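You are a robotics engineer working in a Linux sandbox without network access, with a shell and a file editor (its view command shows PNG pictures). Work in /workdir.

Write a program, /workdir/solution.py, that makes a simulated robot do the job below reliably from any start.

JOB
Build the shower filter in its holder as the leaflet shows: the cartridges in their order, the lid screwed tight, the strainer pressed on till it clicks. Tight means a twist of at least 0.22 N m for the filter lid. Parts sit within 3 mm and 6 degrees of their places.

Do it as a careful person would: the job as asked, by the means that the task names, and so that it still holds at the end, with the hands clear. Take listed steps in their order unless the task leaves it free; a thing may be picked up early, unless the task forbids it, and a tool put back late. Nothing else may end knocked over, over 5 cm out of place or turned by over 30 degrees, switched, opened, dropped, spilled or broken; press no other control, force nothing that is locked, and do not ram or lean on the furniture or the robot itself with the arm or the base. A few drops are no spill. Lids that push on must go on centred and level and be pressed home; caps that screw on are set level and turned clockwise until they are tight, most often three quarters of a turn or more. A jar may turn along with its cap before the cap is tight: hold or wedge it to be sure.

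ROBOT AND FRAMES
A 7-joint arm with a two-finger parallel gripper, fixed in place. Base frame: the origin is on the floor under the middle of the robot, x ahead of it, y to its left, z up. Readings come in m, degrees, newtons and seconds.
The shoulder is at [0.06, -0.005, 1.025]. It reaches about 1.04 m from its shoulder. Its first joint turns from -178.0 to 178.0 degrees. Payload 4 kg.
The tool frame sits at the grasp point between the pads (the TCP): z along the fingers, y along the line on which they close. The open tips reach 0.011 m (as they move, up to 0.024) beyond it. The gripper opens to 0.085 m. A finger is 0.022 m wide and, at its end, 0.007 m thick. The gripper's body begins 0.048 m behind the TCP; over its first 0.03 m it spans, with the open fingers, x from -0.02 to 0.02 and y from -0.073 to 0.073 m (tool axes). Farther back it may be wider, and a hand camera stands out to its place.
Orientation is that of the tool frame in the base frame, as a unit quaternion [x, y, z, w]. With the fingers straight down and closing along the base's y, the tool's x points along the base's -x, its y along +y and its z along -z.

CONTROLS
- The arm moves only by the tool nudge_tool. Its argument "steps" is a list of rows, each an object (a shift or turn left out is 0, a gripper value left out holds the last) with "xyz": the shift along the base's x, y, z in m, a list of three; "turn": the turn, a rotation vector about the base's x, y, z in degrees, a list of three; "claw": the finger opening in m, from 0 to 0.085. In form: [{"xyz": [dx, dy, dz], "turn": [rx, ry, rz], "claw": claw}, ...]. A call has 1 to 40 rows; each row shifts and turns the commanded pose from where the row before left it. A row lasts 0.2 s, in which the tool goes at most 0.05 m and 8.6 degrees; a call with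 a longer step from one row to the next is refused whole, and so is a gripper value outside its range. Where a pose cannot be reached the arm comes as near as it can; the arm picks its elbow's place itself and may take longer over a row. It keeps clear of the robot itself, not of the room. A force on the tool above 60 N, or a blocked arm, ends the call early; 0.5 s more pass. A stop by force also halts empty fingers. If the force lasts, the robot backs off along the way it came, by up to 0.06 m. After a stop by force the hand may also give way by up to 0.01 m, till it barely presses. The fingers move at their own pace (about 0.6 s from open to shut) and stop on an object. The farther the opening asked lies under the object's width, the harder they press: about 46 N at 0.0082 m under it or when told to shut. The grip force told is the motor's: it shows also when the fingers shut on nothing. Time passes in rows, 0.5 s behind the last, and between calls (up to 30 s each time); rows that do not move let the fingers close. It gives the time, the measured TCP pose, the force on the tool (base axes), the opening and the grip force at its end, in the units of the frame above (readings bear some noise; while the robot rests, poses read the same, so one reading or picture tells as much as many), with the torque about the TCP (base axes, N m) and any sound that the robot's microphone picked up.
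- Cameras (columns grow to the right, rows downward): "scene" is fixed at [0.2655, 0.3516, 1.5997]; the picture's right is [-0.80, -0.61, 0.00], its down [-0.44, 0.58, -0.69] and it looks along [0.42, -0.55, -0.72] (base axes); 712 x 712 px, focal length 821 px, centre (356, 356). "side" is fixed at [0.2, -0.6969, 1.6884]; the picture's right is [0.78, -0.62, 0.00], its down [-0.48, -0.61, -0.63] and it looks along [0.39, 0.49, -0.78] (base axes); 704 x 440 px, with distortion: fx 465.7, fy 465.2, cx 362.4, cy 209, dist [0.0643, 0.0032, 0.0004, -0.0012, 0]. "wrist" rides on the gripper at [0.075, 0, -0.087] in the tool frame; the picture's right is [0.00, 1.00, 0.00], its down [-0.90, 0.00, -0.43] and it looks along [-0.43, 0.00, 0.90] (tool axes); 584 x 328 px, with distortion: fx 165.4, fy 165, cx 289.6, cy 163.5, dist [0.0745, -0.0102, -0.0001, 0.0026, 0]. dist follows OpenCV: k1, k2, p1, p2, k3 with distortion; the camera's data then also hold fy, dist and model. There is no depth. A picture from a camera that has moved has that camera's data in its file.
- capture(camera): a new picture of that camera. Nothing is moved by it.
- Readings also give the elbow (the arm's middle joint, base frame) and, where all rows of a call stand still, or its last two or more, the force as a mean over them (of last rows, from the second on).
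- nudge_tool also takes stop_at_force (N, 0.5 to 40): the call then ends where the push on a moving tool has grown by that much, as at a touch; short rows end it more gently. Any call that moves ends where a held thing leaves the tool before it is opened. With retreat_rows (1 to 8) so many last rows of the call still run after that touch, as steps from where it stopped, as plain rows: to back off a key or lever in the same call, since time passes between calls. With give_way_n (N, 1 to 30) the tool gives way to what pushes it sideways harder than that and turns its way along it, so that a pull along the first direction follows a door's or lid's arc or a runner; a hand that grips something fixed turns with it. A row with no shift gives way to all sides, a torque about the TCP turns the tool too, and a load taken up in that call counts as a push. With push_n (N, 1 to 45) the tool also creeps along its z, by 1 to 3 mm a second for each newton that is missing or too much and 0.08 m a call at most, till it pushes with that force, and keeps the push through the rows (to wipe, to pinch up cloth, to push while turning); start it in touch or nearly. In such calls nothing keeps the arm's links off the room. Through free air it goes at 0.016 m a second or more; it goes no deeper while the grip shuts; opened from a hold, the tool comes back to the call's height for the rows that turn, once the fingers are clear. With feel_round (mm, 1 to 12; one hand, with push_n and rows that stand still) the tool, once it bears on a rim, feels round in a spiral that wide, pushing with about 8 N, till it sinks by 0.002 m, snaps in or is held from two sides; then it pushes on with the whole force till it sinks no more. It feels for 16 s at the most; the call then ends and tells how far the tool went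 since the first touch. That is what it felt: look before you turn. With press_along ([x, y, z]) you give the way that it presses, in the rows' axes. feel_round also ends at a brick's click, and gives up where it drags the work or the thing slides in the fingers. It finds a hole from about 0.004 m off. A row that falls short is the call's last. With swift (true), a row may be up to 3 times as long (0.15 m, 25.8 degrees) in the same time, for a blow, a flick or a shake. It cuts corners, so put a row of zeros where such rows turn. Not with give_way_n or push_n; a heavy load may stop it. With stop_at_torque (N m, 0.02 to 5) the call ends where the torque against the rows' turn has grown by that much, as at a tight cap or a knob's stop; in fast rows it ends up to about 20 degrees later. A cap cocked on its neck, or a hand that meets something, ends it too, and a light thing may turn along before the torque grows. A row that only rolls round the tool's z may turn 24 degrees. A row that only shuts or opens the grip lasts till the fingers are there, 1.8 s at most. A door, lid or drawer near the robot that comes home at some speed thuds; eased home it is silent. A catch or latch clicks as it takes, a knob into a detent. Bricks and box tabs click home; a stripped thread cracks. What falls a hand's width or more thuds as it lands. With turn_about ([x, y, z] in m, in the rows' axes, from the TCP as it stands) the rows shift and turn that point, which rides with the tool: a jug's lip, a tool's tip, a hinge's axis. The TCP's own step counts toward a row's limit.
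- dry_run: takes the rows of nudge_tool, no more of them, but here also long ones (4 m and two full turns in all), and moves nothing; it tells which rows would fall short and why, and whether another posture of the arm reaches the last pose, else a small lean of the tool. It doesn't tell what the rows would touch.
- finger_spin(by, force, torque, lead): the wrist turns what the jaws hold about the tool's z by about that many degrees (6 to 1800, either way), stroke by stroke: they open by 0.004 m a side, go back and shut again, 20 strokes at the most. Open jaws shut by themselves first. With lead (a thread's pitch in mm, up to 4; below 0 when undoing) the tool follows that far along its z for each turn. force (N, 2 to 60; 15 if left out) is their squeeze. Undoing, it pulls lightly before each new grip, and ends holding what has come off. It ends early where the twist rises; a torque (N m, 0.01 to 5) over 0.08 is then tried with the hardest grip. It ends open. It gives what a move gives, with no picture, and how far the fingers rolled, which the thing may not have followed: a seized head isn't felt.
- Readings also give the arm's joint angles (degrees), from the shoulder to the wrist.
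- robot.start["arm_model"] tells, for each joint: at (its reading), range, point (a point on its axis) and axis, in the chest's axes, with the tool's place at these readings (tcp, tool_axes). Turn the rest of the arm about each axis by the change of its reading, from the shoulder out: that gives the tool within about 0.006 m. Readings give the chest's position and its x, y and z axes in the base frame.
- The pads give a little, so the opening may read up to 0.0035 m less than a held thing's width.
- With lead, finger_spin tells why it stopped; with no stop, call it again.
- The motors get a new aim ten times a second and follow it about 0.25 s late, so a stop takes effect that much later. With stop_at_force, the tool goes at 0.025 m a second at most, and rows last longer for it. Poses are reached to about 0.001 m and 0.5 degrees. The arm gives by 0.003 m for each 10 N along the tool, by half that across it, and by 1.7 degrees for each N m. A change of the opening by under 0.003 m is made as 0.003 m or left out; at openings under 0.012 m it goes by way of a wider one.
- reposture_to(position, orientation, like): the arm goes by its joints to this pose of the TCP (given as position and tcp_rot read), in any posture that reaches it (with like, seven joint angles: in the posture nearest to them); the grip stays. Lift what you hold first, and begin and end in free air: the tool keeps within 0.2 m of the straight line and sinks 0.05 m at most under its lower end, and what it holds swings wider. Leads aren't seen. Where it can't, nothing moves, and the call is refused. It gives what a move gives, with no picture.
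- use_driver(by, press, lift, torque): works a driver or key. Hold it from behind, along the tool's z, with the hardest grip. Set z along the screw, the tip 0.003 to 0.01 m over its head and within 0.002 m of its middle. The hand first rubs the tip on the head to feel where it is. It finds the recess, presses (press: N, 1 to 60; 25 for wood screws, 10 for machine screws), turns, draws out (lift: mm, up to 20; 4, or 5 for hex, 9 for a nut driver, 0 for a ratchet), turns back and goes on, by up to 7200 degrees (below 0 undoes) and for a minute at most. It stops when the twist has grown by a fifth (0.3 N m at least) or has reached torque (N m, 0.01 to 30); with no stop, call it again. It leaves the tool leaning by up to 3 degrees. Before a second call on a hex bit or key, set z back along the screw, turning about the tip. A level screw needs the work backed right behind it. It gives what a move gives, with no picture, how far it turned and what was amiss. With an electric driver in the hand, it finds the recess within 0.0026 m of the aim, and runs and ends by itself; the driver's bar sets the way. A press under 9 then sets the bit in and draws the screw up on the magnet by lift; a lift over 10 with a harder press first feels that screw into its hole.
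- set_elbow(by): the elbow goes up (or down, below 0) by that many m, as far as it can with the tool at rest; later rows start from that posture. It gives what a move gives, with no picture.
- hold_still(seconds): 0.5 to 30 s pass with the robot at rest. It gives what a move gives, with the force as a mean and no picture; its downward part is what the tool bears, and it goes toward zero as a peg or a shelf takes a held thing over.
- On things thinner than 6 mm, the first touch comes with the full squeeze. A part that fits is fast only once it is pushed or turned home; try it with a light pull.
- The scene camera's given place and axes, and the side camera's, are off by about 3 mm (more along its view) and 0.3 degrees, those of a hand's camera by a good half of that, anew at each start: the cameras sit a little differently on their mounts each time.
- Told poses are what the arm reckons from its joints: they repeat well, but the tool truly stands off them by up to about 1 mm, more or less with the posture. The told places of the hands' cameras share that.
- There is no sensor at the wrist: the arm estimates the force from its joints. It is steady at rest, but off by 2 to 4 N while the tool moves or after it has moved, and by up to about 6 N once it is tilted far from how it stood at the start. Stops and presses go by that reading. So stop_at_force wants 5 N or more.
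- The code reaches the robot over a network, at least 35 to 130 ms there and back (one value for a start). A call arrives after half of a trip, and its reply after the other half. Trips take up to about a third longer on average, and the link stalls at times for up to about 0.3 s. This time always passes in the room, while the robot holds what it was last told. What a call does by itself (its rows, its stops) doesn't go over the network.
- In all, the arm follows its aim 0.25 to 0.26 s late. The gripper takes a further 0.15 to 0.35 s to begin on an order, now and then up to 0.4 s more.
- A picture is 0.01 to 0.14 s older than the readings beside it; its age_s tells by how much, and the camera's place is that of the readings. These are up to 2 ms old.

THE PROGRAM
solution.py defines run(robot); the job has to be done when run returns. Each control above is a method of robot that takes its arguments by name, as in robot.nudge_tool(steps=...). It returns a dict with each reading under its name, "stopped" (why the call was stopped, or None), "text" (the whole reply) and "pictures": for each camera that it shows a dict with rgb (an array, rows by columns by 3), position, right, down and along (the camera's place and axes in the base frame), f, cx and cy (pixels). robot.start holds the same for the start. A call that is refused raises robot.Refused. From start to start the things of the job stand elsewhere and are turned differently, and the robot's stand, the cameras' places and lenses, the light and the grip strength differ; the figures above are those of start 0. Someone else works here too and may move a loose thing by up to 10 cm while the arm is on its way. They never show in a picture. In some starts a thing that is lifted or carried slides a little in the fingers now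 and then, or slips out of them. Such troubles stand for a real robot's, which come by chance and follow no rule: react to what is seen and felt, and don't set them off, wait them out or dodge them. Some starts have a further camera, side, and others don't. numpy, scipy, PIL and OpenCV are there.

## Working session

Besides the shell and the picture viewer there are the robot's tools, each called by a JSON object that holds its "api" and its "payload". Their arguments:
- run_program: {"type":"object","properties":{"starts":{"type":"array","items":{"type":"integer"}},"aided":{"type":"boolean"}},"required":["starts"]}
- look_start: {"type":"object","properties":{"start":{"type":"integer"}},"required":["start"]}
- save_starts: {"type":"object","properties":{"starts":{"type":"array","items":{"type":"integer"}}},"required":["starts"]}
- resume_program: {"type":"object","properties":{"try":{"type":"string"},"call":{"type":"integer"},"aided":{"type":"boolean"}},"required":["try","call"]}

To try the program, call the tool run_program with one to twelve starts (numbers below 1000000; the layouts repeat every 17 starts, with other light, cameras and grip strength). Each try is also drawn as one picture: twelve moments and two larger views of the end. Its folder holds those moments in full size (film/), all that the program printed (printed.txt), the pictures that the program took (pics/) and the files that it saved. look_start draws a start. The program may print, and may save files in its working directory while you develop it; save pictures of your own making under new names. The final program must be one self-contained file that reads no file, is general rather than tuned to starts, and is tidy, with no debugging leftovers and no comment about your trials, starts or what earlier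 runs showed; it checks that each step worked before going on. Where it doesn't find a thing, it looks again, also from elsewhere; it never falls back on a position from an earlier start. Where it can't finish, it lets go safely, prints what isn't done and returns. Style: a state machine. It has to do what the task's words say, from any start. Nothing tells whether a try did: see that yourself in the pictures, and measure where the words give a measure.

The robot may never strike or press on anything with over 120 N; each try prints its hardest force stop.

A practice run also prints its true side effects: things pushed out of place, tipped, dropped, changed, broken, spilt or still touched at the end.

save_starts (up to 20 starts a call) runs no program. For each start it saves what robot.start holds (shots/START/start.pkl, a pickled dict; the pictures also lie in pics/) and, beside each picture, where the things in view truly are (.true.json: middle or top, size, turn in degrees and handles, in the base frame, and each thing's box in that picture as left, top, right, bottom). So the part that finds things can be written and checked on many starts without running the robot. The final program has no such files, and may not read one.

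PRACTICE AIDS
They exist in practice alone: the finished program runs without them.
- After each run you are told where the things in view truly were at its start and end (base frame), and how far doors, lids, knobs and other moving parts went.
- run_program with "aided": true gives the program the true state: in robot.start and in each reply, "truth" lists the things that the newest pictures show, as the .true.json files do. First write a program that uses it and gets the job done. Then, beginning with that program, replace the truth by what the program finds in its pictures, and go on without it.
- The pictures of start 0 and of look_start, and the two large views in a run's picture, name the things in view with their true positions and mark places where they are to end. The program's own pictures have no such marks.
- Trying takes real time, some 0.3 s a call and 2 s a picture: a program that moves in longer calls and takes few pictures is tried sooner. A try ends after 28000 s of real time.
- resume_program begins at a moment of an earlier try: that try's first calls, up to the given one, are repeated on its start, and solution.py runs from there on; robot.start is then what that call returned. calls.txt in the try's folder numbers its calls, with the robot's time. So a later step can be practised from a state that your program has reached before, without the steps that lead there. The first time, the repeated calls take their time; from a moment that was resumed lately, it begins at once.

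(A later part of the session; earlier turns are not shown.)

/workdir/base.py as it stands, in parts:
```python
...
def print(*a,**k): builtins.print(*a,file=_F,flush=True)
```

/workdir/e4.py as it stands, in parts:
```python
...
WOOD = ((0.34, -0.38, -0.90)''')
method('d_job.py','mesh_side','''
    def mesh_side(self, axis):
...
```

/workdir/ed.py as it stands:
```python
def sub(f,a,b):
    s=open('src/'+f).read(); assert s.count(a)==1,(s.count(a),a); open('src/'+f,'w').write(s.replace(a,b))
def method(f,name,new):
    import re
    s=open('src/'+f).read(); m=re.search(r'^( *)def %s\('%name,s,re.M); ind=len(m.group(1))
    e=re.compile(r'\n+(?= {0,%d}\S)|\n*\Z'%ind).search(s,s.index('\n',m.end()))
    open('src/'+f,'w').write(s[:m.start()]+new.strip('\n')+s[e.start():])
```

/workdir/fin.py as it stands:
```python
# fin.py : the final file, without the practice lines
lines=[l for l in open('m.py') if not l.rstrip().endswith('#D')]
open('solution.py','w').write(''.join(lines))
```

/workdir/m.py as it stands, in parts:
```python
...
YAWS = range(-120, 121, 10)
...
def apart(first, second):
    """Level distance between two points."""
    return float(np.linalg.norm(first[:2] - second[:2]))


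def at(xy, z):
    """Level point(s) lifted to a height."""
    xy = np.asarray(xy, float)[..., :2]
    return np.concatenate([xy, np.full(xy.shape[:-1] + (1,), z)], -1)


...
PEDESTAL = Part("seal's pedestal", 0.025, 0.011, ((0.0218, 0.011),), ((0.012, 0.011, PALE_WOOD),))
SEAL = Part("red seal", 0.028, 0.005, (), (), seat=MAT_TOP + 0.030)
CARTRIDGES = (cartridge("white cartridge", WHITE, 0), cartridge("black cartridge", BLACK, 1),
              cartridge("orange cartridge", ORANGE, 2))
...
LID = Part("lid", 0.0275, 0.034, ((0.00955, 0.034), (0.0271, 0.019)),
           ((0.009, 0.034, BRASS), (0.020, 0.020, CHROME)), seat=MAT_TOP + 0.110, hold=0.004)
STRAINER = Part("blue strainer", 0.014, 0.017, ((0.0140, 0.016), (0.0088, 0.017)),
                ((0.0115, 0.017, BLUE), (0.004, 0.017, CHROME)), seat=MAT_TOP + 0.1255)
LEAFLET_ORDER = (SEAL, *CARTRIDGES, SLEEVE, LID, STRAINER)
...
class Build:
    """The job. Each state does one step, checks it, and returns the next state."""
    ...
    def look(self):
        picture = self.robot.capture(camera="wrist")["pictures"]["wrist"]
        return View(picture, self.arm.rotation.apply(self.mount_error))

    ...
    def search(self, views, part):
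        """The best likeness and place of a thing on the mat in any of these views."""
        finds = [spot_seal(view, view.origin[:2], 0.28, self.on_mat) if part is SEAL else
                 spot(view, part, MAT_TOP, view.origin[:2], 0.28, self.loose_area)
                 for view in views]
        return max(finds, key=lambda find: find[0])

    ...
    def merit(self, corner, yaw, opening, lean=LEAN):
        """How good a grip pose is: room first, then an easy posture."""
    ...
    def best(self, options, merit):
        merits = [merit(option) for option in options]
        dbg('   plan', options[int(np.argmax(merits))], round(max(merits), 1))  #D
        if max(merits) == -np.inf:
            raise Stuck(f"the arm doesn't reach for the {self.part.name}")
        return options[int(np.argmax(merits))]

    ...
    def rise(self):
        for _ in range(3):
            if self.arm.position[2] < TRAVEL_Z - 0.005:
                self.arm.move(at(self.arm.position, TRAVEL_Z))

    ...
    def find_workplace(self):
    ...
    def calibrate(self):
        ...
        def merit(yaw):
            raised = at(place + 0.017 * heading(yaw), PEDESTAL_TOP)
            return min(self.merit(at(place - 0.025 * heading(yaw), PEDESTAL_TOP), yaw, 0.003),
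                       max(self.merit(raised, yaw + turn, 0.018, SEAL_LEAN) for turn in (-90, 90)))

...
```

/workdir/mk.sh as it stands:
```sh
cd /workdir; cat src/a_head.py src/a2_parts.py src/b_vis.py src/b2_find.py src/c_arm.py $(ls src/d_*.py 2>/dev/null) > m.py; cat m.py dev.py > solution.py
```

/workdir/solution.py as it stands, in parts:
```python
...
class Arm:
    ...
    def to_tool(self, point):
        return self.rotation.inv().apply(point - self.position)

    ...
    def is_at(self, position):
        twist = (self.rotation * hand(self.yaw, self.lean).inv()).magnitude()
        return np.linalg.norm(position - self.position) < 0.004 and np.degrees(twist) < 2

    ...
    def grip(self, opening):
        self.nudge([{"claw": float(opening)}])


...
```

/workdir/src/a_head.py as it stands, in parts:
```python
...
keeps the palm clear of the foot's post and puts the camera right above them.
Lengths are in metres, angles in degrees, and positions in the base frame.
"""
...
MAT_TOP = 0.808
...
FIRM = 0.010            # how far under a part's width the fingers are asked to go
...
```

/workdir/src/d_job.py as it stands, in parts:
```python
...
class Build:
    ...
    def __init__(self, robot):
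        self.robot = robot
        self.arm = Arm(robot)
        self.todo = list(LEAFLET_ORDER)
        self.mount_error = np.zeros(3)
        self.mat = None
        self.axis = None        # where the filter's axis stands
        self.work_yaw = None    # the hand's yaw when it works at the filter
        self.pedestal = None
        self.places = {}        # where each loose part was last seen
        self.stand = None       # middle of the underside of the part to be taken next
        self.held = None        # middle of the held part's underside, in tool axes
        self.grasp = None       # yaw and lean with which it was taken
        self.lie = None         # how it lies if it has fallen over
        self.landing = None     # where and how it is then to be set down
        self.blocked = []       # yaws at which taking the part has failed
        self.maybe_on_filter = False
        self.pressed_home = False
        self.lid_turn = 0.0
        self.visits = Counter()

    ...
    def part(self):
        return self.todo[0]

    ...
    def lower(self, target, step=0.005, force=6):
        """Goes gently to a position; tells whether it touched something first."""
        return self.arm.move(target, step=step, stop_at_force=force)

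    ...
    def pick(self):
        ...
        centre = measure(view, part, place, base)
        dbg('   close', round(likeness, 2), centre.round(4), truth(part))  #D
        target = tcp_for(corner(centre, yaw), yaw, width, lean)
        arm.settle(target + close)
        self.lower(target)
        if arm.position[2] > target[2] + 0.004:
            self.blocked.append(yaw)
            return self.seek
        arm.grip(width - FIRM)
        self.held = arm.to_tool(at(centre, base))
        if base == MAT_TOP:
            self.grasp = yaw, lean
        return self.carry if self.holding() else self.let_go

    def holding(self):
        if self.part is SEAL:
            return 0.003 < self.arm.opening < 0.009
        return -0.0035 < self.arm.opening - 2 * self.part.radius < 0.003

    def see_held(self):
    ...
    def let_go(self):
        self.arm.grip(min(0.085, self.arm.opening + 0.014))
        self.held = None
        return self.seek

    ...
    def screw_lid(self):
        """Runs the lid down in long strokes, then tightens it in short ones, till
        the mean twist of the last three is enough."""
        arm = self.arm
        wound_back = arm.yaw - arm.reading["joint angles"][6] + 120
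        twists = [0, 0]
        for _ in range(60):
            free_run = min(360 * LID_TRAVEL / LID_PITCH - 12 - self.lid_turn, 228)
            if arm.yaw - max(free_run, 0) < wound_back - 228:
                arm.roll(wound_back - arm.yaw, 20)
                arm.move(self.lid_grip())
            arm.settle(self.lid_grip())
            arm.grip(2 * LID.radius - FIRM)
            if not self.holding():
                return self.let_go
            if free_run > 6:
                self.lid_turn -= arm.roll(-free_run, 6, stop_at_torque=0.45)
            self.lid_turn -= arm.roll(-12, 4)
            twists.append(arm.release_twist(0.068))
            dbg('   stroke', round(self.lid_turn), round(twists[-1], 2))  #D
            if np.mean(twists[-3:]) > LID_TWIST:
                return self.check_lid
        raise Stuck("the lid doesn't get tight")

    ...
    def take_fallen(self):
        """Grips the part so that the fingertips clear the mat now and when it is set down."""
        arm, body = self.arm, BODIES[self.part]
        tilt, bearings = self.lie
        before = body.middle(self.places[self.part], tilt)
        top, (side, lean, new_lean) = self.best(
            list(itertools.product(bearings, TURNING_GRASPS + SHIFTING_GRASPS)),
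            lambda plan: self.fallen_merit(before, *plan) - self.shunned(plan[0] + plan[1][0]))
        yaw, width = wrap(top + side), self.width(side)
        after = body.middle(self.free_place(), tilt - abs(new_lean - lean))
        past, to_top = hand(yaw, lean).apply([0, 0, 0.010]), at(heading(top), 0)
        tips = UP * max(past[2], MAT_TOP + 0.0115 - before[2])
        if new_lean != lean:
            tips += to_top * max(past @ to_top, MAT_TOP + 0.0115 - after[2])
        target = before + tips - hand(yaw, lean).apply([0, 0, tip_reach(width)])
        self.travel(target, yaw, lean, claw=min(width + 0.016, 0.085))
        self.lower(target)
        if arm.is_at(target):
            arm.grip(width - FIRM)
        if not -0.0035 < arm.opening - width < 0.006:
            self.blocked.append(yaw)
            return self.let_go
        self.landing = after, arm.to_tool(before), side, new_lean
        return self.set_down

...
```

```bash
cd /workdir && cat > xq.py <<'E'
# practice harness: goes on from a resumed moment with the parts that are still loose
def run(robot):
    robot.start=dict(robot.start); robot.start['pictures']={c:robot.capture(camera=c)['pictures'][c] for c in ('scene','wrist')}
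    B=Build(robot); B.rise(); B.find_workplace(); B.calibrate()
    T={n.replace('filter ',''):t for n,t in SPY.T.items()}; B.axis=np.array(T['foot']['centre'][:2])
    B.todo=[p for p in LEAFLET_ORDER if p is not SEAL and p not in CARTRIDGES and (p.name not in T or apart(np.array(T[p.name]['centre']),B.axis)>.01)]
    if LID not in B.todo: B.todo=[STRAINER]
    B.pedestal=B.search([B.look()],PEDESTAL)[1]
    B.work_yaw=B.best(YAWS,lambda yaw:B.merit(at(B.axis,SEAL.seat),yaw,0.06))
    B.find_workplace=B.survey; B.maybe_on_filter=True; B.run()
E
cat m.py xq.py dev.py > solution.py; wc -l runs/038_start200/calls.txt; sed -n '300,303p' runs/038_start200/calls.txt | cut -c1-100
```

```text
542 runs/038_start200/calls.txt
300 411.5 s nudge_tool
301 412.5 s nudge_tool
302 413.5 s nudge_tool
303 414.4 s nudge_tool
```

{"api": "resume_program", "payload": {"try": "038_start200", "call": 330, "aided": true}}

```text
start 200: the program ran to its end; ended at 1232 s after 513 calls; force stops 0; side effects: none; picture: runs/046_start200/film.png
truly, at the start (base frame, m): red seal middle [0.613, 0.172, 0.819], turned -84.0 degrees; white filter cartridge middle [0.658, -0.045, 0.818], turned -104.0 degrees; black filter cartridge middle [0.444, 0.303, 0.818], turned -114.0 degrees; orange filter cartridge middle [0.676, -0.159, 0.818], turned 125.0 degrees; clear sleeve middle [0.613, 0.372, 0.844], turned 54.0 degrees; filter lid middle [0.502, 0.055, 0.825], turned -148.0 degrees; blue strainer middle [0.511, -0.353, 0.816], turned -161.0 degrees; filter foot middle [0.59, 0.018, 0.868], turned -83.0 degrees; filter work board middle [0.576, 0.016, 0.812], turned -83.0 degrees; dabber dish middle [0.783, -0.247, 0.89], slid to -0.0 (shut 0.0, open 0.004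)
truly, at the end (base frame, m): red seal middle [0.591, 0.018, 0.841], turned -66.0 degrees; white filter cartridge middle [0.591, 0.017, 0.859], turned 137.0 degrees; black filter cartridge middle [0.591, 0.017, 0.879], turned -148.0 degrees; orange filter cartridge middle [0.591, 0.017, 0.899], turned 67.0 degrees; clear sleeve middle [0.591, 0.017, 0.88], turned -66.0 degrees; filter lid middle [0.591, 0.018, 0.929], turned -105.0 degrees; blue strainer middle [0.591, 0.018, 0.941], turned -40.0 degrees; filter foot middle [0.591, 0.018, 0.868], turned -83.0 degrees; filter work board middle [0.576, 0.016, 0.812], turned -83.0 degrees; filter leaflet middle [0.797, 0.041, 0.933], turned -84.0 degrees
truly, parts that move: dabber dish slides from 0 (shut) to 4 (open) mm: -0 at the start, -0 to -0 on the way, -0 at the end; nail care drawer slides from 0 (shut) to 425 (open) mm: 0 at the start, 0 to 0 on the way, 0 at the end; roller set lid turns from 0 (shut) to 92 (open) degrees: -0 at the start, -0 to -0 on the way, -0 at the end; makeup drawer slides from 0 (shut) to 425 (open) mm: 0 at the start, 0 to 0 on the way, 0 at the end; sanitizer start button slides from 0 (shut) to 2 (open) mm: -0 at the start, -0 to -0 on the way, -0 at the end; wax warmer lid turns from 0 (shut) to 100 (open) degrees: -0 at the start, -0 to -0 on the way, -0 at the end
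The shower filter is built.
```

{"api": "resume_program", "payload": {"try": "040_start307", "call": 392, "aided": true}}

```text
start 307: the program ran to its end; ended at 824 s after 151 calls; force stops 0; side effects: none; picture: runs/047_start307/film.png
truly, at the start (base frame, m): red seal middle [0.686, 0.02, 0.819], turned -96.0 degrees; white filter cartridge middle [0.569, -0.192, 0.818], turned -14.0 degrees; black filter cartridge middle [0.579, 0.064, 0.818], turned -27.0 degrees; orange filter cartridge middle [0.517, -0.101, 0.818], turned 168.0 degrees; clear sleeve middle [0.699, 0.162, 0.844], turned 22.0 degrees; filter lid middle [0.613, -0.416, 0.825], turned 163.0 degrees; blue strainer middle [0.547, -0.272, 0.816], turned 94.0 degrees
truly, at the end (base frame, m): red seal middle [0.632, -0.126, 0.841], turned -99.0 degrees; white filter cartridge middle [0.632, -0.125, 0.859], turned -24.0 degrees; black filter cartridge middle [0.632, -0.126, 0.879], turned 43.0 degrees; orange filter cartridge middle [0.632, -0.126, 0.899], turned 164.0 degrees; clear sleeve middle [0.631, -0.125, 0.88], turned 70.0 degrees; filter lid middle [0.632, -0.126, 0.929], turned 156.0 degrees; blue strainer middle [0.632, -0.126, 0.941], turned -130.0 degrees; filter foot middle [0.632, -0.126, 0.868], turned -96.0 degrees; filter work board middle [0.616, -0.124, 0.812], turned -96.0 degrees; filter leaflet middle [0.834, -0.146, 0.933], turned -96.0 degrees; dabber dish middle [0.764, -0.425, 0.89], slid to -0.0 (shut 0.0, open 0.004)
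truly, parts that move: dabber dish slides from 0 (shut) to 4 (open) mm: -0 at the start, -0 to -0 on the way, -0 at the end; nail care drawer slides from 0 (shut) to 425 (open) mm: 0 at the start, 0 to 0 on the way, 0 at the end; roller set lid turns from 0 (shut) to 92 (open) degrees: -0 at the start, -0 to -0 on the way, -0 at the end; sanitizer start button slides from 0 (shut) to 2 (open) mm: -0 at the start, -0 to -0 on the way, -0 at the end; makeup drawer slides from 0 (shut) to 425 (open) mm: 0 at the start, 0 to 0 on the way, 0 at the end; wax warmer lid turns from 0 (shut) to 100 (open) degrees: -0 at the start, -0 to -0 on the way, -0 at the end
The shower filter is built.
```

{"api": "resume_program", "payload": {"try": "039_start200", "call": 254, "aided": true}}

```text
start 200: the program ran to its end; ended at 776 s after 256 calls; force stops 0; side effects: none; picture: runs/048_start200/film.png
truly, at the start (base frame, m): red seal middle [0.613, 0.172, 0.819], turned -84.0 degrees; white filter cartridge middle [0.658, -0.045, 0.818], turned -104.0 degrees; black filter cartridge middle [0.444, 0.303, 0.818], turned -114.0 degrees; orange filter cartridge middle [0.676, -0.159, 0.818], turned 125.0 degrees; clear sleeve middle [0.613, 0.372, 0.844], turned 54.0 degrees; filter lid middle [0.502, 0.055, 0.825], turned -148.0 degrees; blue strainer middle [0.511, -0.353, 0.816], turned -161.0 degrees; filter foot middle [0.59, 0.018, 0.868], turned -83.0 degrees; filter work board middle [0.576, 0.016, 0.812], turned -83.0 degrees; dabber dish middle [0.783, -0.247, 0.89], slid to -0.0 (shut 0.0, open 0.004)
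truly, at the end (base frame, m): red seal middle [0.591, 0.018, 0.841], turned -93.0 degrees; white filter cartridge middle [0.591, 0.018, 0.859], turned 134.0 degrees; black filter cartridge middle [0.591, 0.017, 0.879], turned -149.0 degrees; orange filter cartridge middle [0.59, 0.017, 0.899], turned 63.0 degrees; clear sleeve middle [0.591, 0.018, 0.88], turned 117.0 degrees; filter lid middle [0.591, 0.018, 0.929], turned -108.0 degrees; blue strainer middle [0.591, 0.018, 0.941], turned -131.0 degrees; filter foot middle [0.591, 0.018, 0.868], turned -86.0 degrees; filter work board middle [0.576, 0.016, 0.812], turned -83.0 degrees; filter leaflet middle [0.793, 0.041, 0.933], turned -83.0 degrees
truly, parts that move: dabber dish slides from 0 (shut) to 4 (open) mm: -0 at the start, -0 to -0 on the way, -0 at the end; nail care drawer slides from 0 (shut) to 425 (open) mm: 0 at the start, 0 to 0 on the way, 0 at the end; roller set lid turns from 0 (shut) to 92 (open) degrees: -0 at the start, -0 to -0 on the way, -0 at the end; makeup drawer slides from 0 (shut) to 425 (open) mm: 0 at the start, 0 to 0 on the way, 0 at the end; sanitizer start button slides from 0 (shut) to 2 (open) mm: -0 at the start, -0 to -0 on the way, -0 at the end; wax warmer lid turns from 0 (shut) to 100 (open) degrees: -0 at the start, -0 to -0 on the way, -0 at the end
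The shower filter is built.
```

```bash
cd /workdir && cp final_v1.py solution.py; for d in runs/04[678]_*; do echo == $d; grep -hE "fallen\?|   lies|   turned|   end|plan \(.*\(|Error" $d/out.txt | cut -c1-130 | head -14; cat $d/printed.txt; done
```

```text
== runs/046_start200
   fallen? 0.35 [0.6678 0.083 ] [90, 120] TRUE [0.667, 0.08] z0.805 tilt 90 yaw -154.0
   lies 0.49 [0.6692 0.0803] 90 116 TRUE [0.667, 0.08] z0.805 tilt 90 yaw -154.0
   plan (116, (0, -35, 55)) 12.9
   turned [ 0.0764  1.0478 25.611 ] 0.0524
   fallen? 0.44 [ 0.5379 -0.2867] [90, 105] TRUE [0.541, -0.286] z0.798 tilt 90 yaw 8.0
   lies 0.65 [ 0.5405 -0.2868] 90 96 TRUE [0.541, -0.286] z0.798 tilt 90 yaw 8.0
   plan (96, (0, -35, 55)) 30.4
   turned [ 0.0308 -0.4615  0.4287] 0.0524
   fallen? 0.65 [ 0.5348 -0.0472] [180, 0] TRUE [0.535, -0.048] z0.808 tilt 180 yaw -172.0
   lies 0.68 [ 0.5348 -0.0486] 180 0 TRUE [0.535, -0.048] z0.808 tilt 180 yaw -172.0
   plan (270, (0, -35, 55)) 30.3
   turned [-0.9152 -0.9738  0.373 ] 0.0275
   fallen? 0.6 [ 0.5331 -0.1396] [90, 60] TRUE [0.534, -0.14] z0.806 tilt 90 yaw -30.0
   lies 0.61 [ 0.5346 -0.1394] 90 60 TRUE [0.534, -0.14] z0.806 tilt 90 yaw -30.0
The shower filter is built.
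== runs/047_start307
   fallen? 0.58 [ 0.6281 -0.2256] [90, 135] TRUE [0.627, -0.224] z0.805 tilt 90 yaw -143.0
   lies 0.62 [ 0.6278 -0.2259] 90 124 TRUE [0.627, -0.224] z0.805 tilt 90 yaw -143.0
   end 124 [[[ 0.0937  0.0939 -0.9124]]]
   plan (124, (270, 35, 35)) 21.8
   turned [-0.0764  0.3446 -0.4281] 0.0168
   fallen? 0.56 [ 0.5445 -0.2688] [90, 105] TRUE [0.543, -0.268] z0.805 tilt 90 yaw -169.0
   lies 0.64 [ 0.5441 -0.2692] 90 100 TRUE [0.543, -0.268] z0.805 tilt 90 yaw -169.0
   end 100 [[[ 0.1209  0.0754 -0.6936]]]
   plan (100, (0, -35, 55)) 30.2
   turned [ 1.4015 -0.0138  0.0297] 0.028
The shower filter is built.
== runs/048_start200
   fallen? 0.41 [0.55   0.3729] [90, 90] TRUE [0.55, 0.37] z0.798 tilt 90 yaw -4.0
   lies 0.52 [0.5486 0.3688] 90 88 TRUE [0.55, 0.37] z0.798 tilt 90 yaw -4.0
   plan (268, (180, 55, -35)) 30.4
   turned [-0.7902 -0.9242  0.9435] 0.0529
The shower filter is built.
```

```bash
cd /workdir && python3 - <<'E'
from ed import *
sub('d_job.py','''        return -0.0035 < self.arm.opening - 2 * self.part.radius < 0.003
''','''        return -0.0035 < self.arm.opening - self.held_width < 0.003
''')
sub('d_job.py','''    def holding(self):''','''    def close_on(self, width):
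        self.held_width = width
        self.arm.grip(width - FIRM)

    def holding(self):''')
sub('d_job.py','''        arm.grip(width - FIRM)
        self.held = arm.to_tool(at(centre, base))''','''        self.close_on(width)
        self.held = arm.to_tool(at(centre, base))''')
sub('d_job.py','arm.grip(2 * LID.radius - FIRM)','self.close_on(2 * LID.radius)')
sub('d_job.py','''        if arm.is_at(target):
            arm.grip(width - FIRM)
        if not -0.0035 < arm.opening - width < 0.006:
            self.blocked.append(yaw)
            return self.let_go
''','''        arrived = arm.is_at(target)
        if arrived:
            self.close_on(width)
        if not (arrived and self.holding()):
            self.blocked.append(yaw)
            return self.let_go
        self.held, self.grasp = arm.to_tool(at(before, MAT_TOP)), (yaw, lean)
''')
sub('d_job.py','''        self.grasp = None       #''','''        self.held_width = 0.0
        self.grasp = None       #''')
method('d_job.py','give_up','''
    def let_go_gently(self):
        """Opens the fingers, but only once anything in them has support."""
        if self.held is not None and self.holding():
            self.lower(at(self.arm.position, MAT_TOP))
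        self.let_go()

    def give_up(self, reason):
        """Sets down what is held, takes the hand away and tells what is left."""
        steps = [] if self.mat is None else [self.let_go_gently, self.withdraw]
        if self.held is not None:
            steps.insert(0, self.put_back)
        for step in steps:
            with suppress(Stuck, self.robot.Refused):
                step()
        left = ", ".join(part.name for part in self.todo) or "taking the hand away"
        print(f"Stopped: {reason}. Not done: {left}.")
''')
sub('a_head.py','''Lengths are in metres''','''A part that slips or is moved is sought again, and stood up if it has fallen over.
Lengths are in metres''')
E
sh mk.sh; python3 fin.py; cp solution.py final_v2.py; python3 -m py_compile solution.py && echo compiled; awk 'length>100' solution.py; grep -nE "dbg|truth|open\(|pickle|#D" solution.py; wc -l solution.py; python3 - <<'E'
import ast,re,collections
s=open('/workdir/solution.py').read(); t=ast.parse(s)
names=[n.name for n in ast.walk(t) if isinstance(n,(ast.FunctionDef,ast.ClassDef))]+[x.id for n in t.body if isinstance(n,ast.Assign) for x in n.targets if isinstance(x,ast.Name)]
print('unused:',[n for n in names if len(re.findall(r'\b%s\b'%n,s))<2])
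E
sed -n '/# States: parts that have fallen over/,/def width/p' solution.py
```

```text
compiled
1380 solution.py
unused: []
    # States: parts that have fallen over

    def mesh_side(self, axis):
        """The bearing of the lying strainer's top, the end that isn't blue."""
        place = self.places[STRAINER]
        nearer = axis + 180 if heading(axis) @ place > 0 else axis
        view = self.view_place(place + 0.11 * heading(nearer))
        end = BODIES[STRAINER].middle(place + STRAINER.height / 2 * heading(nearer), 90)
        return nearer + 180 if has_colour(view.sample(end[None, None]), DEEP_BLUE).all() else nearer

    def sight_fallen(self):
        """Sees how the part lies: its tilt, and the bearings that may count as its top's."""
        part, last = self.part, self.places[self.part]
        likeness, self.places[part], tilt, towards = spot_fallen(
            self.view_place(last), BODIES[part], last, 0.02, self.open_area, 4)
        if likeness < 0.26:
            return self.survey
        if tilt == 180:
            self.lie = tilt, range(0, 360, 30)
        elif part is STRAINER:
            self.lie = tilt, [self.mesh_side(towards)]
        else:
            self.lie = tilt, [towards] if part is LID else [towards, towards + 180]
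        return self.take_fallen

    def free_place(self):
        """A spot on the mat with room all round, in easy reach."""
        spots = [self.mat.place(right, ahead) for right in np.linspace(-0.3, 0.3, 25)
                 for ahead in (-0.06, -0.02)]
        return max(spots, key=lambda place: -0.3 * np.linalg.norm(place)
                   + min(0.16, *(apart(place, other) for other in self.neighbours())))

    def width(self, side):
```

{"api": "run_program", "payload": {"starts": [400,401,402,403,404,405,406,407,408,409,410,411]}}

```text
start 400: the program ran to its end; ended at 685 s after 447 calls; force stops 0; side effects: none; picture: runs/049_start400/film.png
truly, at the start (base frame, m): red seal middle [0.653, 0.106, 0.819], turned -86.0 degrees; white filter cartridge middle [0.594, -0.309, 0.818], turned 128.0 degrees; black filter cartridge middle [0.518, -0.049, 0.818], turned 58.0 degrees; orange filter cartridge middle [0.539, -0.188, 0.818], turned -142.0 degrees; clear sleeve middle [0.519, 0.097, 0.844], turned 125.0 degrees; filter lid middle [0.614, -0.183, 0.825], turned 79.0 degrees; blue strainer middle [0.712, -0.343, 0.816], turned -76.0 degrees; filter foot middle [0.626, -0.047, 0.868], turned -85.0 degrees; filter work board middle [0.611, -0.048, 0.812], turned -85.0 degrees
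truly, at the end (base frame, m): red seal middle [0.626, -0.047, 0.841], turned -13.0 degrees; white filter cartridge middle [0.626, -0.047, 0.859], turned 146.0 degrees; black filter cartridge middle [0.626, -0.047, 0.879], turned 33.0 degrees; orange filter cartridge middle [0.626, -0.047, 0.899], turned -135.0 degrees; clear sleeve middle [0.625, -0.046, 0.88], turned -173.0 degrees; filter lid middle [0.626, -0.047, 0.929], turned 43.0 degrees; blue strainer middle [0.626, -0.047, 0.941], turned -69.0 degrees; filter foot middle [0.626, -0.047, 0.868], turned -88.0 degrees; filter work board middle [0.611, -0.048, 0.812], turned -85.0 degrees; filter leaflet middle [0.829, -0.031, 0.933], turned -85.0 degrees
truly, parts that move: dabber dish slides from 0 (shut) to 4 (open) mm: -0 at the start, -0 to -0 on the way, -0 at the end; nail care drawer slides from 0 (shut) to 425 (open) mm: 0 at the start, 0 to 0 on the way, 0 at the end; wax warmer dial turns from 0 (shut) to 140 (open) degrees: 0 at the start, 0 to 0 on the way, 0 at the end; sanitizer start button slides from 0 (shut) to 2 (open) mm: -0 at the start, -0 to -0 on the way, -0 at the end; makeup drawer slides from 0 (shut) to 425 (open) mm: 0 at the start, 0 to 0 on the way, 0 at the end
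The shower filter is built.

start 401: the program ran to its end; ended at 659 s after 422 calls; force stops 0; side effects: none; picture: runs/049_start401/film.png
truly, at the start (base frame, m): red seal middle [0.615, 0.008, 0.819], turned -85.0 degrees; white filter cartridge middle [0.589, -0.476, 0.818], turned -89.0 degrees; black filter cartridge middle [0.648, 0.256, 0.818], turned 88.0 degrees; orange filter cartridge middle [0.572, -0.279, 0.818], turned 175.0 degrees; clear sleeve middle [0.485, -0.11, 0.844], turned -109.0 degrees; filter lid middle [0.681, -0.487, 0.825], turned -86.0 degrees; blue strainer middle [0.571, -0.399, 0.816], turned 165.0 degrees; filter foot middle [0.589, -0.145, 0.868], turned -85.0 degrees; spare toothbrush head middle [0.715, 0.138, 0.838], turned -85.0 degrees; spare toothbrush head middle [0.712, 0.167, 0.838], turned -85.0 degrees; filter work board middle [0.574, -0.146, 0.812], turned -85.0 degrees
truly, at the end (base frame, m): red seal middle [0.589, -0.145, 0.841], turned 12.0 degrees; white filter cartridge middle [0.589, -0.145, 0.859], turned -22.0 degrees; black filter cartridge middle [0.589, -0.146, 0.879], turned 154.0 degrees; orange filter cartridge middle [0.589, -0.145, 0.899], turned -112.0 degrees; clear sleeve middle [0.589, -0.145, 0.88], turned -74.0 degrees; filter lid middle [0.589, -0.145, 0.929], turned -48.0 degrees; blue strainer middle [0.589, -0.145, 0.941], turned -124.0 degrees; filter foot middle [0.589, -0.145, 0.868], turned -88.0 degrees; filter work board middle [0.574, -0.146, 0.812], turned -85.0 degrees; filter leaflet middle [0.792, -0.127, 0.933], turned -85.0 degrees; dabber dish middle [0.775, -0.414, 0.89], slid to -0.0 (shut 0.0, open 0.004)
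truly, parts that move: dabber dish slides from 0 (shut) to 4 (open) mm: -0 at the start, -0 to -0 on the way, -0 at the end; nail care drawer slides from 0 (shut) to 425 (open) mm: 0 at the start, 0 to 0 on the way, 0 at the end; roller set switch turns from -11 (shut) to 11 (open) degrees: -11 at the start, -11 to -11 on the way, -11 at the end; wax warmer dial turns from 0 (shut) to 140 (open) degrees: 0 at the start, 0 to 0 on the way, 0 at the end; roller set lid turns from 0 (shut) to 92 (open) degrees: -0 at the start, -0 to -0 on the way, -0 at the end; makeup drawer slides from 0 (shut) to 425 (open) mm: 0 at the start, 0 to 0 on the way, 0 at the end; sanitizer start button slides from 0 (shut) to 2 (open) mm: -0 at the start, -0 to -0 on the way, -0 at the end
The shower filter is built.

start 402: the program ran to its end; ended at 766 s after 597 calls; force stops 0; side effects: none; picture: runs/049_start402/film.png
truly, at the start (base frame, m): red seal middle [0.611, 0.071, 0.819], turned -89.0 degrees; white filter cartridge middle [0.482, -0.459, 0.818], turned 129.0 degrees; black filter cartridge middle [0.496, 0.034, 0.818], turned -146.0 degrees; orange filter cartridge middle [0.564, -0.217, 0.818], turned -78.0 degrees; clear sleeve middle [0.625, 0.31, 0.844], turned -28.0 degrees; filter lid middle [0.653, -0.4, 0.825], turned -159.0 degrees; blue strainer middle [0.638, -0.194, 0.816], turned 153.0 degrees; filter foot middle [0.573, -0.079, 0.868], turned -89.0 degrees; filter work board middle [0.558, -0.079, 0.812], turned -89.0 degrees
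truly, at the end (base frame, m): red seal middle [0.573, -0.08, 0.841], turned 17.0 degrees; white filter cartridge middle [0.573, -0.08, 0.859], turned 158.0 degrees; black filter cartridge middle [0.573, -0.08, 0.879], turned -78.0 degrees; orange filter cartridge middle [0.573, -0.079, 0.899], turned -83.0 degrees; clear sleeve middle [0.689, 0.297, 0.834], turned -109.0 degrees; filter lid middle [0.653, -0.4, 0.825], turned -159.0 degrees; blue strainer middle [0.638, -0.194, 0.816], turned 153.0 degrees; filter foot middle [0.573, -0.079, 0.868], turned -89.0 degrees; filter work board middle [0.558, -0.079, 0.812], turned -89.0 degrees; filter leaflet middle [0.776, -0.076, 0.933], turned -89.0 degrees
truly, parts that move: dabber dish slides from 0 (shut) to 4 (open) mm: -0 at the start, -0 to -0 on the way, -0 at the end; nail care drawer slides from 0 (shut) to 425 (open) mm: 0 at the start, 0 to 0 on the way, 0 at the end; wax warmer dial turns from 0 (shut) to 140 (open) degrees: 0 at the start, 0 to 0 on the way, 0 at the end; roller set lid turns from 0 (shut) to 92 (open) degrees: -0 at the start, -0 to -0 on the way, -0 at the end; makeup drawer slides from 0 (shut) to 425 (open) mm: 0 at the start, 0 to 0 on the way, 0 at the end; sanitizer start button slides from 0 (shut) to 2 (open) mm: -0 at the start, -0 to -0 on the way, -0 at the end
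Stopped: the step 'survey' keeps failing. Not done: clear sleeve, lid, blue strainer.

start 403: the program ran to its end; ended at 685 s after 438 calls; force stops 0; side effects: none; picture: runs/049_start403/film.png
truly, at the start (base frame, m): red seal middle [0.61, 0.049, 0.819], turned -91.0 degrees; white filter cartridge middle [0.489, -0.492, 0.818], turned -54.0 degrees; black filter cartridge middle [0.508, 0.014, 0.818], turned 123.0 degrees; orange filter cartridge middle [0.475, -0.342, 0.818], turned -65.0 degrees; clear sleeve middle [0.653, 0.224, 0.844], turned 65.0 degrees; filter lid middle [0.621, -0.189, 0.825], turned 11.0 degrees; blue strainer middle [0.551, -0.381, 0.816], turned 141.0 degrees; filter foot middle [0.567, -0.101, 0.868], turned -91.0 degrees; filter work board middle [0.552, -0.1, 0.812], turned -91.0 degrees; spare toothbrush head middle [0.723, 0.167, 0.838], turned -91.0 degrees; spare toothbrush head middle [0.723, 0.197, 0.838], turned -91.0 degrees; filter leaflet middle [0.771, -0.104, 0.933], turned -91.0 degrees
truly, at the end (base frame, m): red seal middle [0.567, -0.101, 0.841], turned -19.0 degrees; white filter cartridge middle [0.568, -0.1, 0.859], turned -25.0 degrees; black filter cartridge middle [0.568, -0.101, 0.879], turned -148.0 degrees; orange filter cartridge middle [0.567, -0.101, 0.899], turned -36.0 degrees; clear sleeve middle [0.568, -0.1, 0.88], turned 102.0 degrees; filter lid middle [0.567, -0.101, 0.929], turned -65.0 degrees; blue strainer middle [0.567, -0.101, 0.941], turned 174.0 degrees; filter foot middle [0.567, -0.101, 0.868], turned -91.0 degrees; filter work board middle [0.552, -0.1, 0.812], turned -91.0 degrees; filter leaflet middle [0.771, -0.104, 0.933], turned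 -91.0 degrees; dabber dish middle [0.724, -0.388, 0.89], slid to -0.0 (shut 0.0, open 0.004)
truly, parts that move: dabber dish slides from 0 (shut) to 4 (open) mm: -0 at the start, -0 to -0 on the way, -0 at the end; nail care drawer slides from 0 (shut) to 425 (open) mm: 0 at the start, 0 to 0 on the way, 0 at the end; wax warmer dial turns from 0 (shut) to 140 (open) degrees: 0 at the start, 0 to 0 on the way, 0 at the end; roller set lid turns from 0 (shut) to 92 (open) degrees: -0 at the start, -0 to -0 on the way, -0 at the end; makeup drawer slides from 0 (shut) to 425 (open) mm: 0 at the start, 0 to 0 on the way, 0 at the end; sanitizer start button slides from 0 (shut) to 2 (open) mm: -0 at the start, -0 to -0 on the way, -0 at the end; first aid drawer slides from 0 (shut) to 425 (open) mm: 0 at the start, 0 to 0 on the way, 0 at the end; sanitizer box lid turns from 0 (shut) to 100 (open) degrees: -0 at the start, -0 to -0 on the way, -0 at the end
The shower filter is built.

start 404: the program ran to its end; ended at 910 s after 598 calls; force stops 0; side effects: none; picture: runs/049_start404/film.png
truly, at the start (base frame, m): red seal middle [0.613, 0.172, 0.819], turned -84.0 degrees; white filter cartridge middle [0.658, -0.045, 0.818], turned -104.0 degrees; black filter cartridge middle [0.444, 0.303, 0.818], turned -114.0 degrees; orange filter cartridge middle [0.676, -0.159, 0.818], turned 125.0 degrees; clear sleeve middle [0.613, 0.372, 0.844], turned 54.0 degrees; filter lid middle [0.502, 0.055, 0.825], turned -148.0 degrees; blue strainer middle [0.511, -0.353, 0.816], turned -161.0 degrees; filter foot middle [0.59, 0.018, 0.868], turned -83.0 degrees; filter work board middle [0.576, 0.016, 0.812], turned -83.0 degrees
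truly, at the end (base frame, m): red seal middle [0.591, 0.018, 0.841], turned -84.0 degrees; white filter cartridge middle [0.59, 0.018, 0.859], turned 134.0 degrees; black filter cartridge middle [0.591, 0.018, 0.879], turned -146.0 degrees; orange filter cartridge middle [0.591, 0.018, 0.899], turned 66.0 degrees; clear sleeve middle [0.591, 0.018, 0.88], turned -148.0 degrees; filter lid middle [0.591, 0.018, 0.929], turned 171.0 degrees; blue strainer middle [0.591, 0.018, 0.941], turned 149.0 degrees; filter foot middle [0.591, 0.018, 0.868], turned -86.0 degrees; filter work board middle [0.576, 0.016, 0.812], turned -83.0 degrees; filter leaflet middle [0.793, 0.041, 0.933], turned -83.0 degrees
truly, parts that move: dabber dish slides from 0 (shut) to 4 (open) mm: -0 at the start, -0 to -0 on the way, -0 at the end; nail care drawer slides from 0 (shut) to 425 (open) mm: 0 at the start, 0 to 0 on the way, 0 at the end; wax warmer dial turns from 0 (shut) to 140 (open) degrees: 0 at the start, 0 to 0 on the way, 0 at the end; roller set lid turns from 0 (shut) to 92 (open) degrees: -0 at the start, -0 to -0 on the way, -0 at the end; sanitizer start button slides from 0 (shut) to 2 (open) mm: -0 at the start, -0 to -0 on the way, -0 at the end; makeup drawer slides from 0 (shut) to 425 (open) mm: 0 at the start, 0 to 0 on the way, 0 at the end; wax warmer lid turns from 0 (shut) to 100 (open) degrees: -0 at the start, -0 to -0 on the way, -0 at the end
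The shower filter is built.

start 405: the program ran to its end; ended at 699 s after 493 calls; force stops 0; side effects: none; picture: runs/049_start405/film.png
truly, at the start (base frame, m): red seal middle [0.593, -0.002, 0.819], turned -93.0 degrees; white filter cartridge middle [0.452, -0.019, 0.818], turned 48.0 degrees; black filter cartridge middle [0.609, -0.081, 0.818], turned 140.0 degrees; orange filter cartridge middle [0.58, -0.437, 0.818], turned -79.0 degrees; clear sleeve middle [0.575, 0.236, 0.844], turned 96.0 degrees; filter lid middle [0.496, -0.251, 0.825], turned -20.0 degrees; blue strainer middle [0.568, -0.285, 0.816], turned -131.0 degrees; filter foot middle [0.545, -0.15, 0.868], turned -93.0 degrees; filter work board middle [0.53, -0.149, 0.812], turned -93.0 degrees; filter leaflet middle [0.749, -0.16, 0.933], turned -93.0 degrees
truly, at the end (base frame, m): red seal middle [0.546, -0.15, 0.841], turned -10.0 degrees; white filter cartridge middle [0.545, -0.15, 0.859], turned -5.0 degrees; black filter cartridge middle [0.545, -0.15, 0.879], turned -121.0 degrees; orange filter cartridge middle [0.545, -0.15, 0.899], turned -59.0 degrees; clear sleeve middle [0.546, -0.149, 0.88], turned 121.0 degrees; filter lid middle [0.545, -0.15, 0.929], turned -73.0 degrees; blue strainer middle [0.545, -0.15, 0.941], turned -122.0 degrees; filter foot middle [0.545, -0.15, 0.868], turned -96.0 degrees; filter work board middle [0.53, -0.149, 0.812], turned -93.0 degrees; filter leaflet middle [0.749, -0.16, 0.933], turned -93.0 degrees
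truly, parts that move: dabber dish slides from 0 (shut) to 4 (open) mm: -0 at the start, -0 to -0 on the way, -0 at the end; nail care drawer slides from 0 (shut) to 425 (open) mm: 0 at the start, 0 to 0 on the way, 0 at the end; wax warmer dial turns from 0 (shut) to 140 (open) degrees: 0 at the start, 0 to 0 on the way, 0 at the end; roller set lid turns from 0 (shut) to 92 (open) degrees: -0 at the start, -0 to -0 on the way, -0 at the end; makeup drawer slides from 0 (shut) to 425 (open) mm: 0 at the start, 0 to 0 on the way, 0 at the end; sanitizer start button slides from 0 (shut) to 2 (open) mm: -0 at the start, -0 to -0 on the way, -0 at the end
The shower filter is built.

start 406: the program ran to its end; ended at 659 s after 436 calls; force stops 0; side effects: none; picture: runs/049_start406/film.png
truly, at the start (base frame, m): red seal middle [0.578, 0.07, 0.819], turned -84.0 degrees; white filter cartridge middle [0.55, -0.28, 0.818], turned 22.0 degrees; black filter cartridge middle [0.435, 0.027, 0.818], turned 165.0 degrees; orange filter cartridge middle [0.478, -0.276, 0.818], turned 121.0 degrees; clear sleeve middle [0.539, 0.289, 0.844], turned -11.0 degrees; filter lid middle [0.519, -0.389, 0.825], turned -131.0 degrees; blue strainer middle [0.498, -0.147, 0.816], turned 98.0 degrees
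truly, at the end (base frame, m): red seal middle [0.555, -0.083, 0.841], turned -4.0 degrees; white filter cartridge middle [0.555, -0.083, 0.859], turned 42.0 degrees; black filter cartridge middle [0.555, -0.084, 0.879], turned 112.0 degrees; orange filter cartridge middle [0.555, -0.084, 0.899], turned 137.0 degrees; clear sleeve middle [0.555, -0.083, 0.88], turned 22.0 degrees; filter lid middle [0.554, -0.084, 0.929], turned -162.0 degrees; blue strainer middle [0.554, -0.084, 0.941], turned 88.0 degrees; filter foot middle [0.554, -0.084, 0.868], turned -87.0 degrees; filter work board middle [0.539, -0.085, 0.812], turned -84.0 degrees; filter leaflet middle [0.757, -0.062, 0.933], turned -84.0 degrees
truly, parts that move: dabber dish slides from 0 (shut) to 4 (open) mm: -0 at the start, -0 to -0 on the way, -0 at the end; nail care drawer slides from 0 (shut) to 425 (open) mm: 0 at the start, 0 to 0 on the way, 0 at the end; wax warmer dial turns from 0 (shut) to 140 (open) degrees: 0 at the start, 0 to 0 on the way, 0 at the end; sanitizer start button slides from 0 (shut) to 2 (open) mm: -0 at the start, -0 to -0 on the way, -0 at the end; makeup drawer slides from 0 (shut) to 425 (open) mm: 0 at the start, 0 to 0 on the way, 0 at the end
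The shower filter is built.

start 407: the program ran to its end; ended at 620 s after 419 calls; force stops 0; side effects: none; picture: runs/049_start407/film.png
truly, at the start (base frame, m): red seal middle [0.738, 0.002, 0.819], turned -90.0 degrees; white filter cartridge middle [0.628, -0.113, 0.818], turned -120.0 degrees; black filter cartridge middle [0.684, 0.176, 0.818], turned 101.0 degrees; orange filter cartridge middle [0.74, -0.485, 0.818], turned 38.0 degrees; clear sleeve middle [0.673, 0.246, 0.844], turned -85.0 degrees; filter lid middle [0.656, -0.242, 0.825], turned 3.0 degrees; blue strainer middle [0.613, -0.445, 0.816], turned -4.0 degrees
truly, at the end (base frame, m): red seal middle [0.698, -0.148, 0.841], turned -10.0 degrees; white filter cartridge middle [0.698, -0.148, 0.859], turned -123.0 degrees; black filter cartridge middle [0.698, -0.148, 0.879], turned 27.0 degrees; orange filter cartridge middle [0.697, -0.148, 0.899], turned 77.0 degrees; clear sleeve middle [0.697, -0.148, 0.88], turned -60.0 degrees; filter lid middle [0.698, -0.148, 0.929], turned -70.0 degrees; blue strainer middle [0.698, -0.148, 0.941], turned 17.0 degrees; filter foot middle [0.698, -0.148, 0.868], turned -93.0 degrees; filter work board middle [0.683, -0.148, 0.812], turned -90.0 degrees; filter leaflet middle [0.901, -0.148, 0.933], turned -90.0 degrees
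truly, parts that move: dabber dish slides from 0 (shut) to 4 (open) mm: -0 at the start, -0 to -0 on the way, -0 at the end; nail care drawer slides from 0 (shut) to 425 (open) mm: 0 at the start, 0 to 0 on the way, 0 at the end; roller set lid turns from 0 (shut) to 92 (open) degrees: -0 at the start, -0 to -0 on the way, -0 at the end; makeup drawer slides from 0 (shut) to 425 (open) mm: 0 at the start, 0 to 0 on the way, 0 at the end; sanitizer start button slides from 0 (shut) to 2 (open) mm: -0 at the start, -0 to -0 on the way, -0 at the end; wax warmer dial turns from 0 (shut) to 140 (open) degrees: 0 at the start, 0 to 0 on the way, 0 at the end
The shower filter is built.

start 408: the program ran to its end; ended at 880 s after 595 calls; force stops 0; side effects: none; picture: runs/049_start408/film.png
truly, at the start (base frame, m): red seal middle [0.725, -0.13, 0.819], turned -97.0 degrees; white filter cartridge middle [0.581, -0.333, 0.818], turned 26.0 degrees; black filter cartridge middle [0.673, 0.123, 0.818], turned -164.0 degrees; orange filter cartridge middle [0.642, -0.636, 0.818], turned 112.0 degrees; clear sleeve middle [0.748, 0.105, 0.844], turned -113.0 degrees; filter lid middle [0.593, -0.223, 0.825], turned 74.0 degrees; blue strainer middle [0.669, -0.346, 0.816], turned 79.0 degrees
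truly, at the end (base frame, m): red seal middle [0.668, -0.276, 0.841], turned 157.0 degrees; white filter cartridge middle [0.668, -0.275, 0.859], turned -46.0 degrees; black filter cartridge middle [0.668, -0.275, 0.879], turned 138.0 degrees; orange filter cartridge middle [0.668, -0.275, 0.899], turned 98.0 degrees; clear sleeve middle [0.668, -0.274, 0.88], turned 66.0 degrees; filter lid middle [0.668, -0.275, 0.929], turned 28.0 degrees; blue strainer middle [0.668, -0.275, 0.941], turned -20.0 degrees; filter foot middle [0.668, -0.275, 0.868], turned -99.0 degrees; filter work board middle [0.653, -0.273, 0.812], turned -96.0 degrees; filter leaflet middle [0.87, -0.298, 0.933], turned -96.0 degrees
truly, parts that move: dabber dish slides from 0 (shut) to 4 (open) mm: -0 at the start, -0 to -0 on the way, -0 at the end; nail care drawer slides from 0 (shut) to 425 (open) mm: 0 at the start, 0 to 0 on the way, 0 at the end; roller set lid turns from 0 (shut) to 92 (open) degrees: -0 at the start, -0 to -0 on the way, -0 at the end; makeup drawer slides from 0 (shut) to 425 (open) mm: 0 at the start, 0 to 0 on the way, 0 at the end; sanitizer start button slides from 0 (shut) to 2 (open) mm: -0 at the start, -0 to -0 on the way, -0 at the end; wax warmer lid turns from 0 (shut) to 100 (open) degrees: -0 at the start, -0 to -0 on the way, -0 at the end
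The shower filter is built.

start 409: the program ran to its end; ended at 667 s after 443 calls; force stops 0; side effects: none; picture: runs/049_start409/film.png
truly, at the start (base frame, m): red seal middle [0.686, 0.02, 0.819], turned -96.0 degrees; white filter cartridge middle [0.569, -0.192, 0.818], turned -14.0 degrees; black filter cartridge middle [0.579, 0.064, 0.818], turned -27.0 degrees; orange filter cartridge middle [0.517, -0.102, 0.818], turned 168.0 degrees; clear sleeve middle [0.699, 0.162, 0.844], turned 22.0 degrees; filter lid middle [0.613, -0.416, 0.825], turned 163.0 degrees; blue strainer middle [0.546, -0.272, 0.816], turned 94.0 degrees; filter foot middle [0.631, -0.126, 0.868], turned -96.0 degrees; filter work board middle [0.616, -0.124, 0.812], turned -96.0 degrees
truly, at the end (base frame, m): red seal middle [0.632, -0.126, 0.841], turned -102.0 degrees; white filter cartridge middle [0.631, -0.125, 0.859], turned -26.0 degrees; black filter cartridge middle [0.632, -0.126, 0.879], turned 38.0 degrees; orange filter cartridge middle [0.632, -0.126, 0.899], turned 145.0 degrees; clear sleeve middle [0.631, -0.125, 0.88], turned 67.0 degrees; filter lid middle [0.631, -0.126, 0.929], turned 141.0 degrees; blue strainer middle [0.631, -0.126, 0.941], turned 113.0 degrees; filter foot middle [0.631, -0.126, 0.868], turned -99.0 degrees; filter work board middle [0.616, -0.124, 0.812], turned -96.0 degrees; filter leaflet middle [0.834, -0.146, 0.933], turned -96.0 degrees
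truly, parts that move: dabber dish slides from 0 (shut) to 4 (open) mm: -0 at the start, -0 to -0 on the way, -0 at the end; nail care drawer slides from 0 (shut) to 425 (open) mm: 0 at the start, 0 to 0 on the way, 0 at the end; roller set lid turns from 0 (shut) to 92 (open) degrees: -0 at the start, -0 to -0 on the way, -0 at the end; sanitizer start button slides from 0 (shut) to 2 (open) mm: -0 at the start, -0 to -0 on the way, -0 at the end; makeup drawer slides from 0 (shut) to 425 (open) mm: 0 at the start, 0 to 0 on the way, 0 at the end; wax warmer lid turns from 0 (shut) to 100 (open) degrees: -0 at the start, -0 to -0 on the way, -0 at the end
The shower filter is built.

start 410: the program ran to its end; ended at 700 s after 442 calls; force stops 0; side effects: none; picture: runs/049_start410/film.png
truly, at the start (base frame, m): red seal middle [0.628, 0.018, 0.819], turned -95.0 degrees; white filter cartridge middle [0.448, -0.251, 0.818], turned 9.0 degrees; black filter cartridge middle [0.555, -0.032, 0.818], turned 116.0 degrees; orange filter cartridge middle [0.534, -0.434, 0.818], turned 97.0 degrees; clear sleeve middle [0.672, 0.17, 0.844], turned 146.0 degrees; filter lid middle [0.547, -0.349, 0.825], turned 159.0 degrees; blue strainer middle [0.555, -0.516, 0.816], turned 53.0 degrees; spare toothbrush head middle [0.752, 0.158, 0.838], turned -95.0 degrees; spare toothbrush head middle [0.749, 0.128, 0.838], turned -95.0 degrees; filter foot middle [0.575, -0.127, 0.868], turned -95.0 degrees; filter work board middle [0.56, -0.126, 0.812], turned -95.0 degrees; tweezers middle [0.769, 0.232, 0.803], turned -15.0 degrees
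truly, at the end (base frame, m): red seal middle [0.575, -0.127, 0.841], turned -49.0 degrees; white filter cartridge middle [0.575, -0.128, 0.859], turned 20.0 degrees; black filter cartridge middle [0.575, -0.128, 0.879], turned -163.0 degrees; orange filter cartridge middle [0.575, -0.128, 0.899], turned 95.0 degrees; clear sleeve middle [0.575, -0.127, 0.88], turned -168.0 degrees; filter lid middle [0.575, -0.127, 0.929], turned 142.0 degrees; blue strainer middle [0.575, -0.127, 0.941], turned 84.0 degrees; filter foot middle [0.575, -0.127, 0.868], turned -98.0 degrees; filter work board middle [0.56, -0.126, 0.812], turned -95.0 degrees; filter leaflet middle [0.778, -0.146, 0.933], turned -95.0 degrees; dabber dish middle [0.71, -0.426, 0.89], slid to -0.0 (shut 0.0, open 0.004)
truly, parts that move: dabber dish slides from 0 (shut) to 4 (open) mm: -0 at the start, -0 to -0 on the way, -0 at the end; nail care drawer slides from 0 (shut) to 425 (open) mm: 0 at the start, 0 to 0 on the way, 0 at the end; wax warmer dial turns from 0 (shut) to 140 (open) degrees: 0 at the start, 0 to 0 on the way, 0 at the end; roller set lid turns from 0 (shut) to 92 (open) degrees: -0 at the start, -0 to -0 on the way, -0 at the end; sanitizer start button slides from 0 (shut) to 2 (open) mm: -0 at the start, -0 to -0 on the way, -0 at the end; makeup drawer slides from 0 (shut) to 425 (open) mm: 0 at the start, 0 to 0 on the way, 0 at the end
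The shower filter is built.

start 411: the program ran to its end; ended at 660 s after 453 calls; force stops 0; side effects: none; picture: runs/049_start411/film.png
truly, at the start (base frame, m): red seal middle [0.697, -0.069, 0.819], turned -94.0 degrees; white filter cartridge middle [0.587, -0.107, 0.818], turned 43.0 degrees; black filter cartridge middle [0.742, 0.192, 0.818], turned -17.0 degrees; orange filter cartridge middle [0.579, -0.404, 0.818], turned -149.0 degrees; clear sleeve middle [0.552, 0.001, 0.844], turned 56.0 degrees; filter lid middle [0.575, -0.477, 0.825], turned 5.0 degrees; blue strainer middle [0.554, -0.305, 0.816], turned -22.0 degrees
truly, at the end (base frame, m): red seal middle [0.647, -0.216, 0.841], turned -35.0 degrees; white filter cartridge middle [0.647, -0.216, 0.859], turned 41.0 degrees; black filter cartridge middle [0.647, -0.216, 0.879], turned 10.0 degrees; orange filter cartridge middle [0.647, -0.216, 0.899], turned -53.0 degrees; clear sleeve middle [0.647, -0.215, 0.88], turned 111.0 degrees; filter lid middle [0.647, -0.216, 0.929], turned -18.0 degrees; blue strainer middle [0.647, -0.216, 0.941], turned -13.0 degrees; filter foot middle [0.647, -0.216, 0.868], turned -97.0 degrees; filter work board middle [0.632, -0.215, 0.812], turned -94.0 degrees; filter leaflet middle [0.85, -0.23, 0.933], turned -94.0 degrees; dabber dish middle [0.787, -0.512, 0.89], slid to -0.0 (shut 0.0, open 0.004)
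truly, parts that move: dabber dish slides from 0 (shut) to 4 (open) mm: -0 at the start, -0 to -0 on the way, -0 at the end; nail care drawer slides from 0 (shut) to 425 (open) mm: 0 at the start, 0 to 0 on the way, 0 at the end; wax warmer dial turns from 0 (shut) to 140 (open) degrees: 0 at the start, 0 to 0 on the way, 0 at the end; roller set lid turns from 0 (shut) to 92 (open) degrees: -0 at the start, -0 to -0 on the way, -0 at the end; sanitizer start button slides from 0 (shut) to 2 (open) mm: -0 at the start, -0 to -0 on the way, -0 at the end; makeup drawer slides from 0 (shut) to 425 (open) mm: 0 at the start, 0 to 0 on the way, 0 at the end
The shower filter is built.
```

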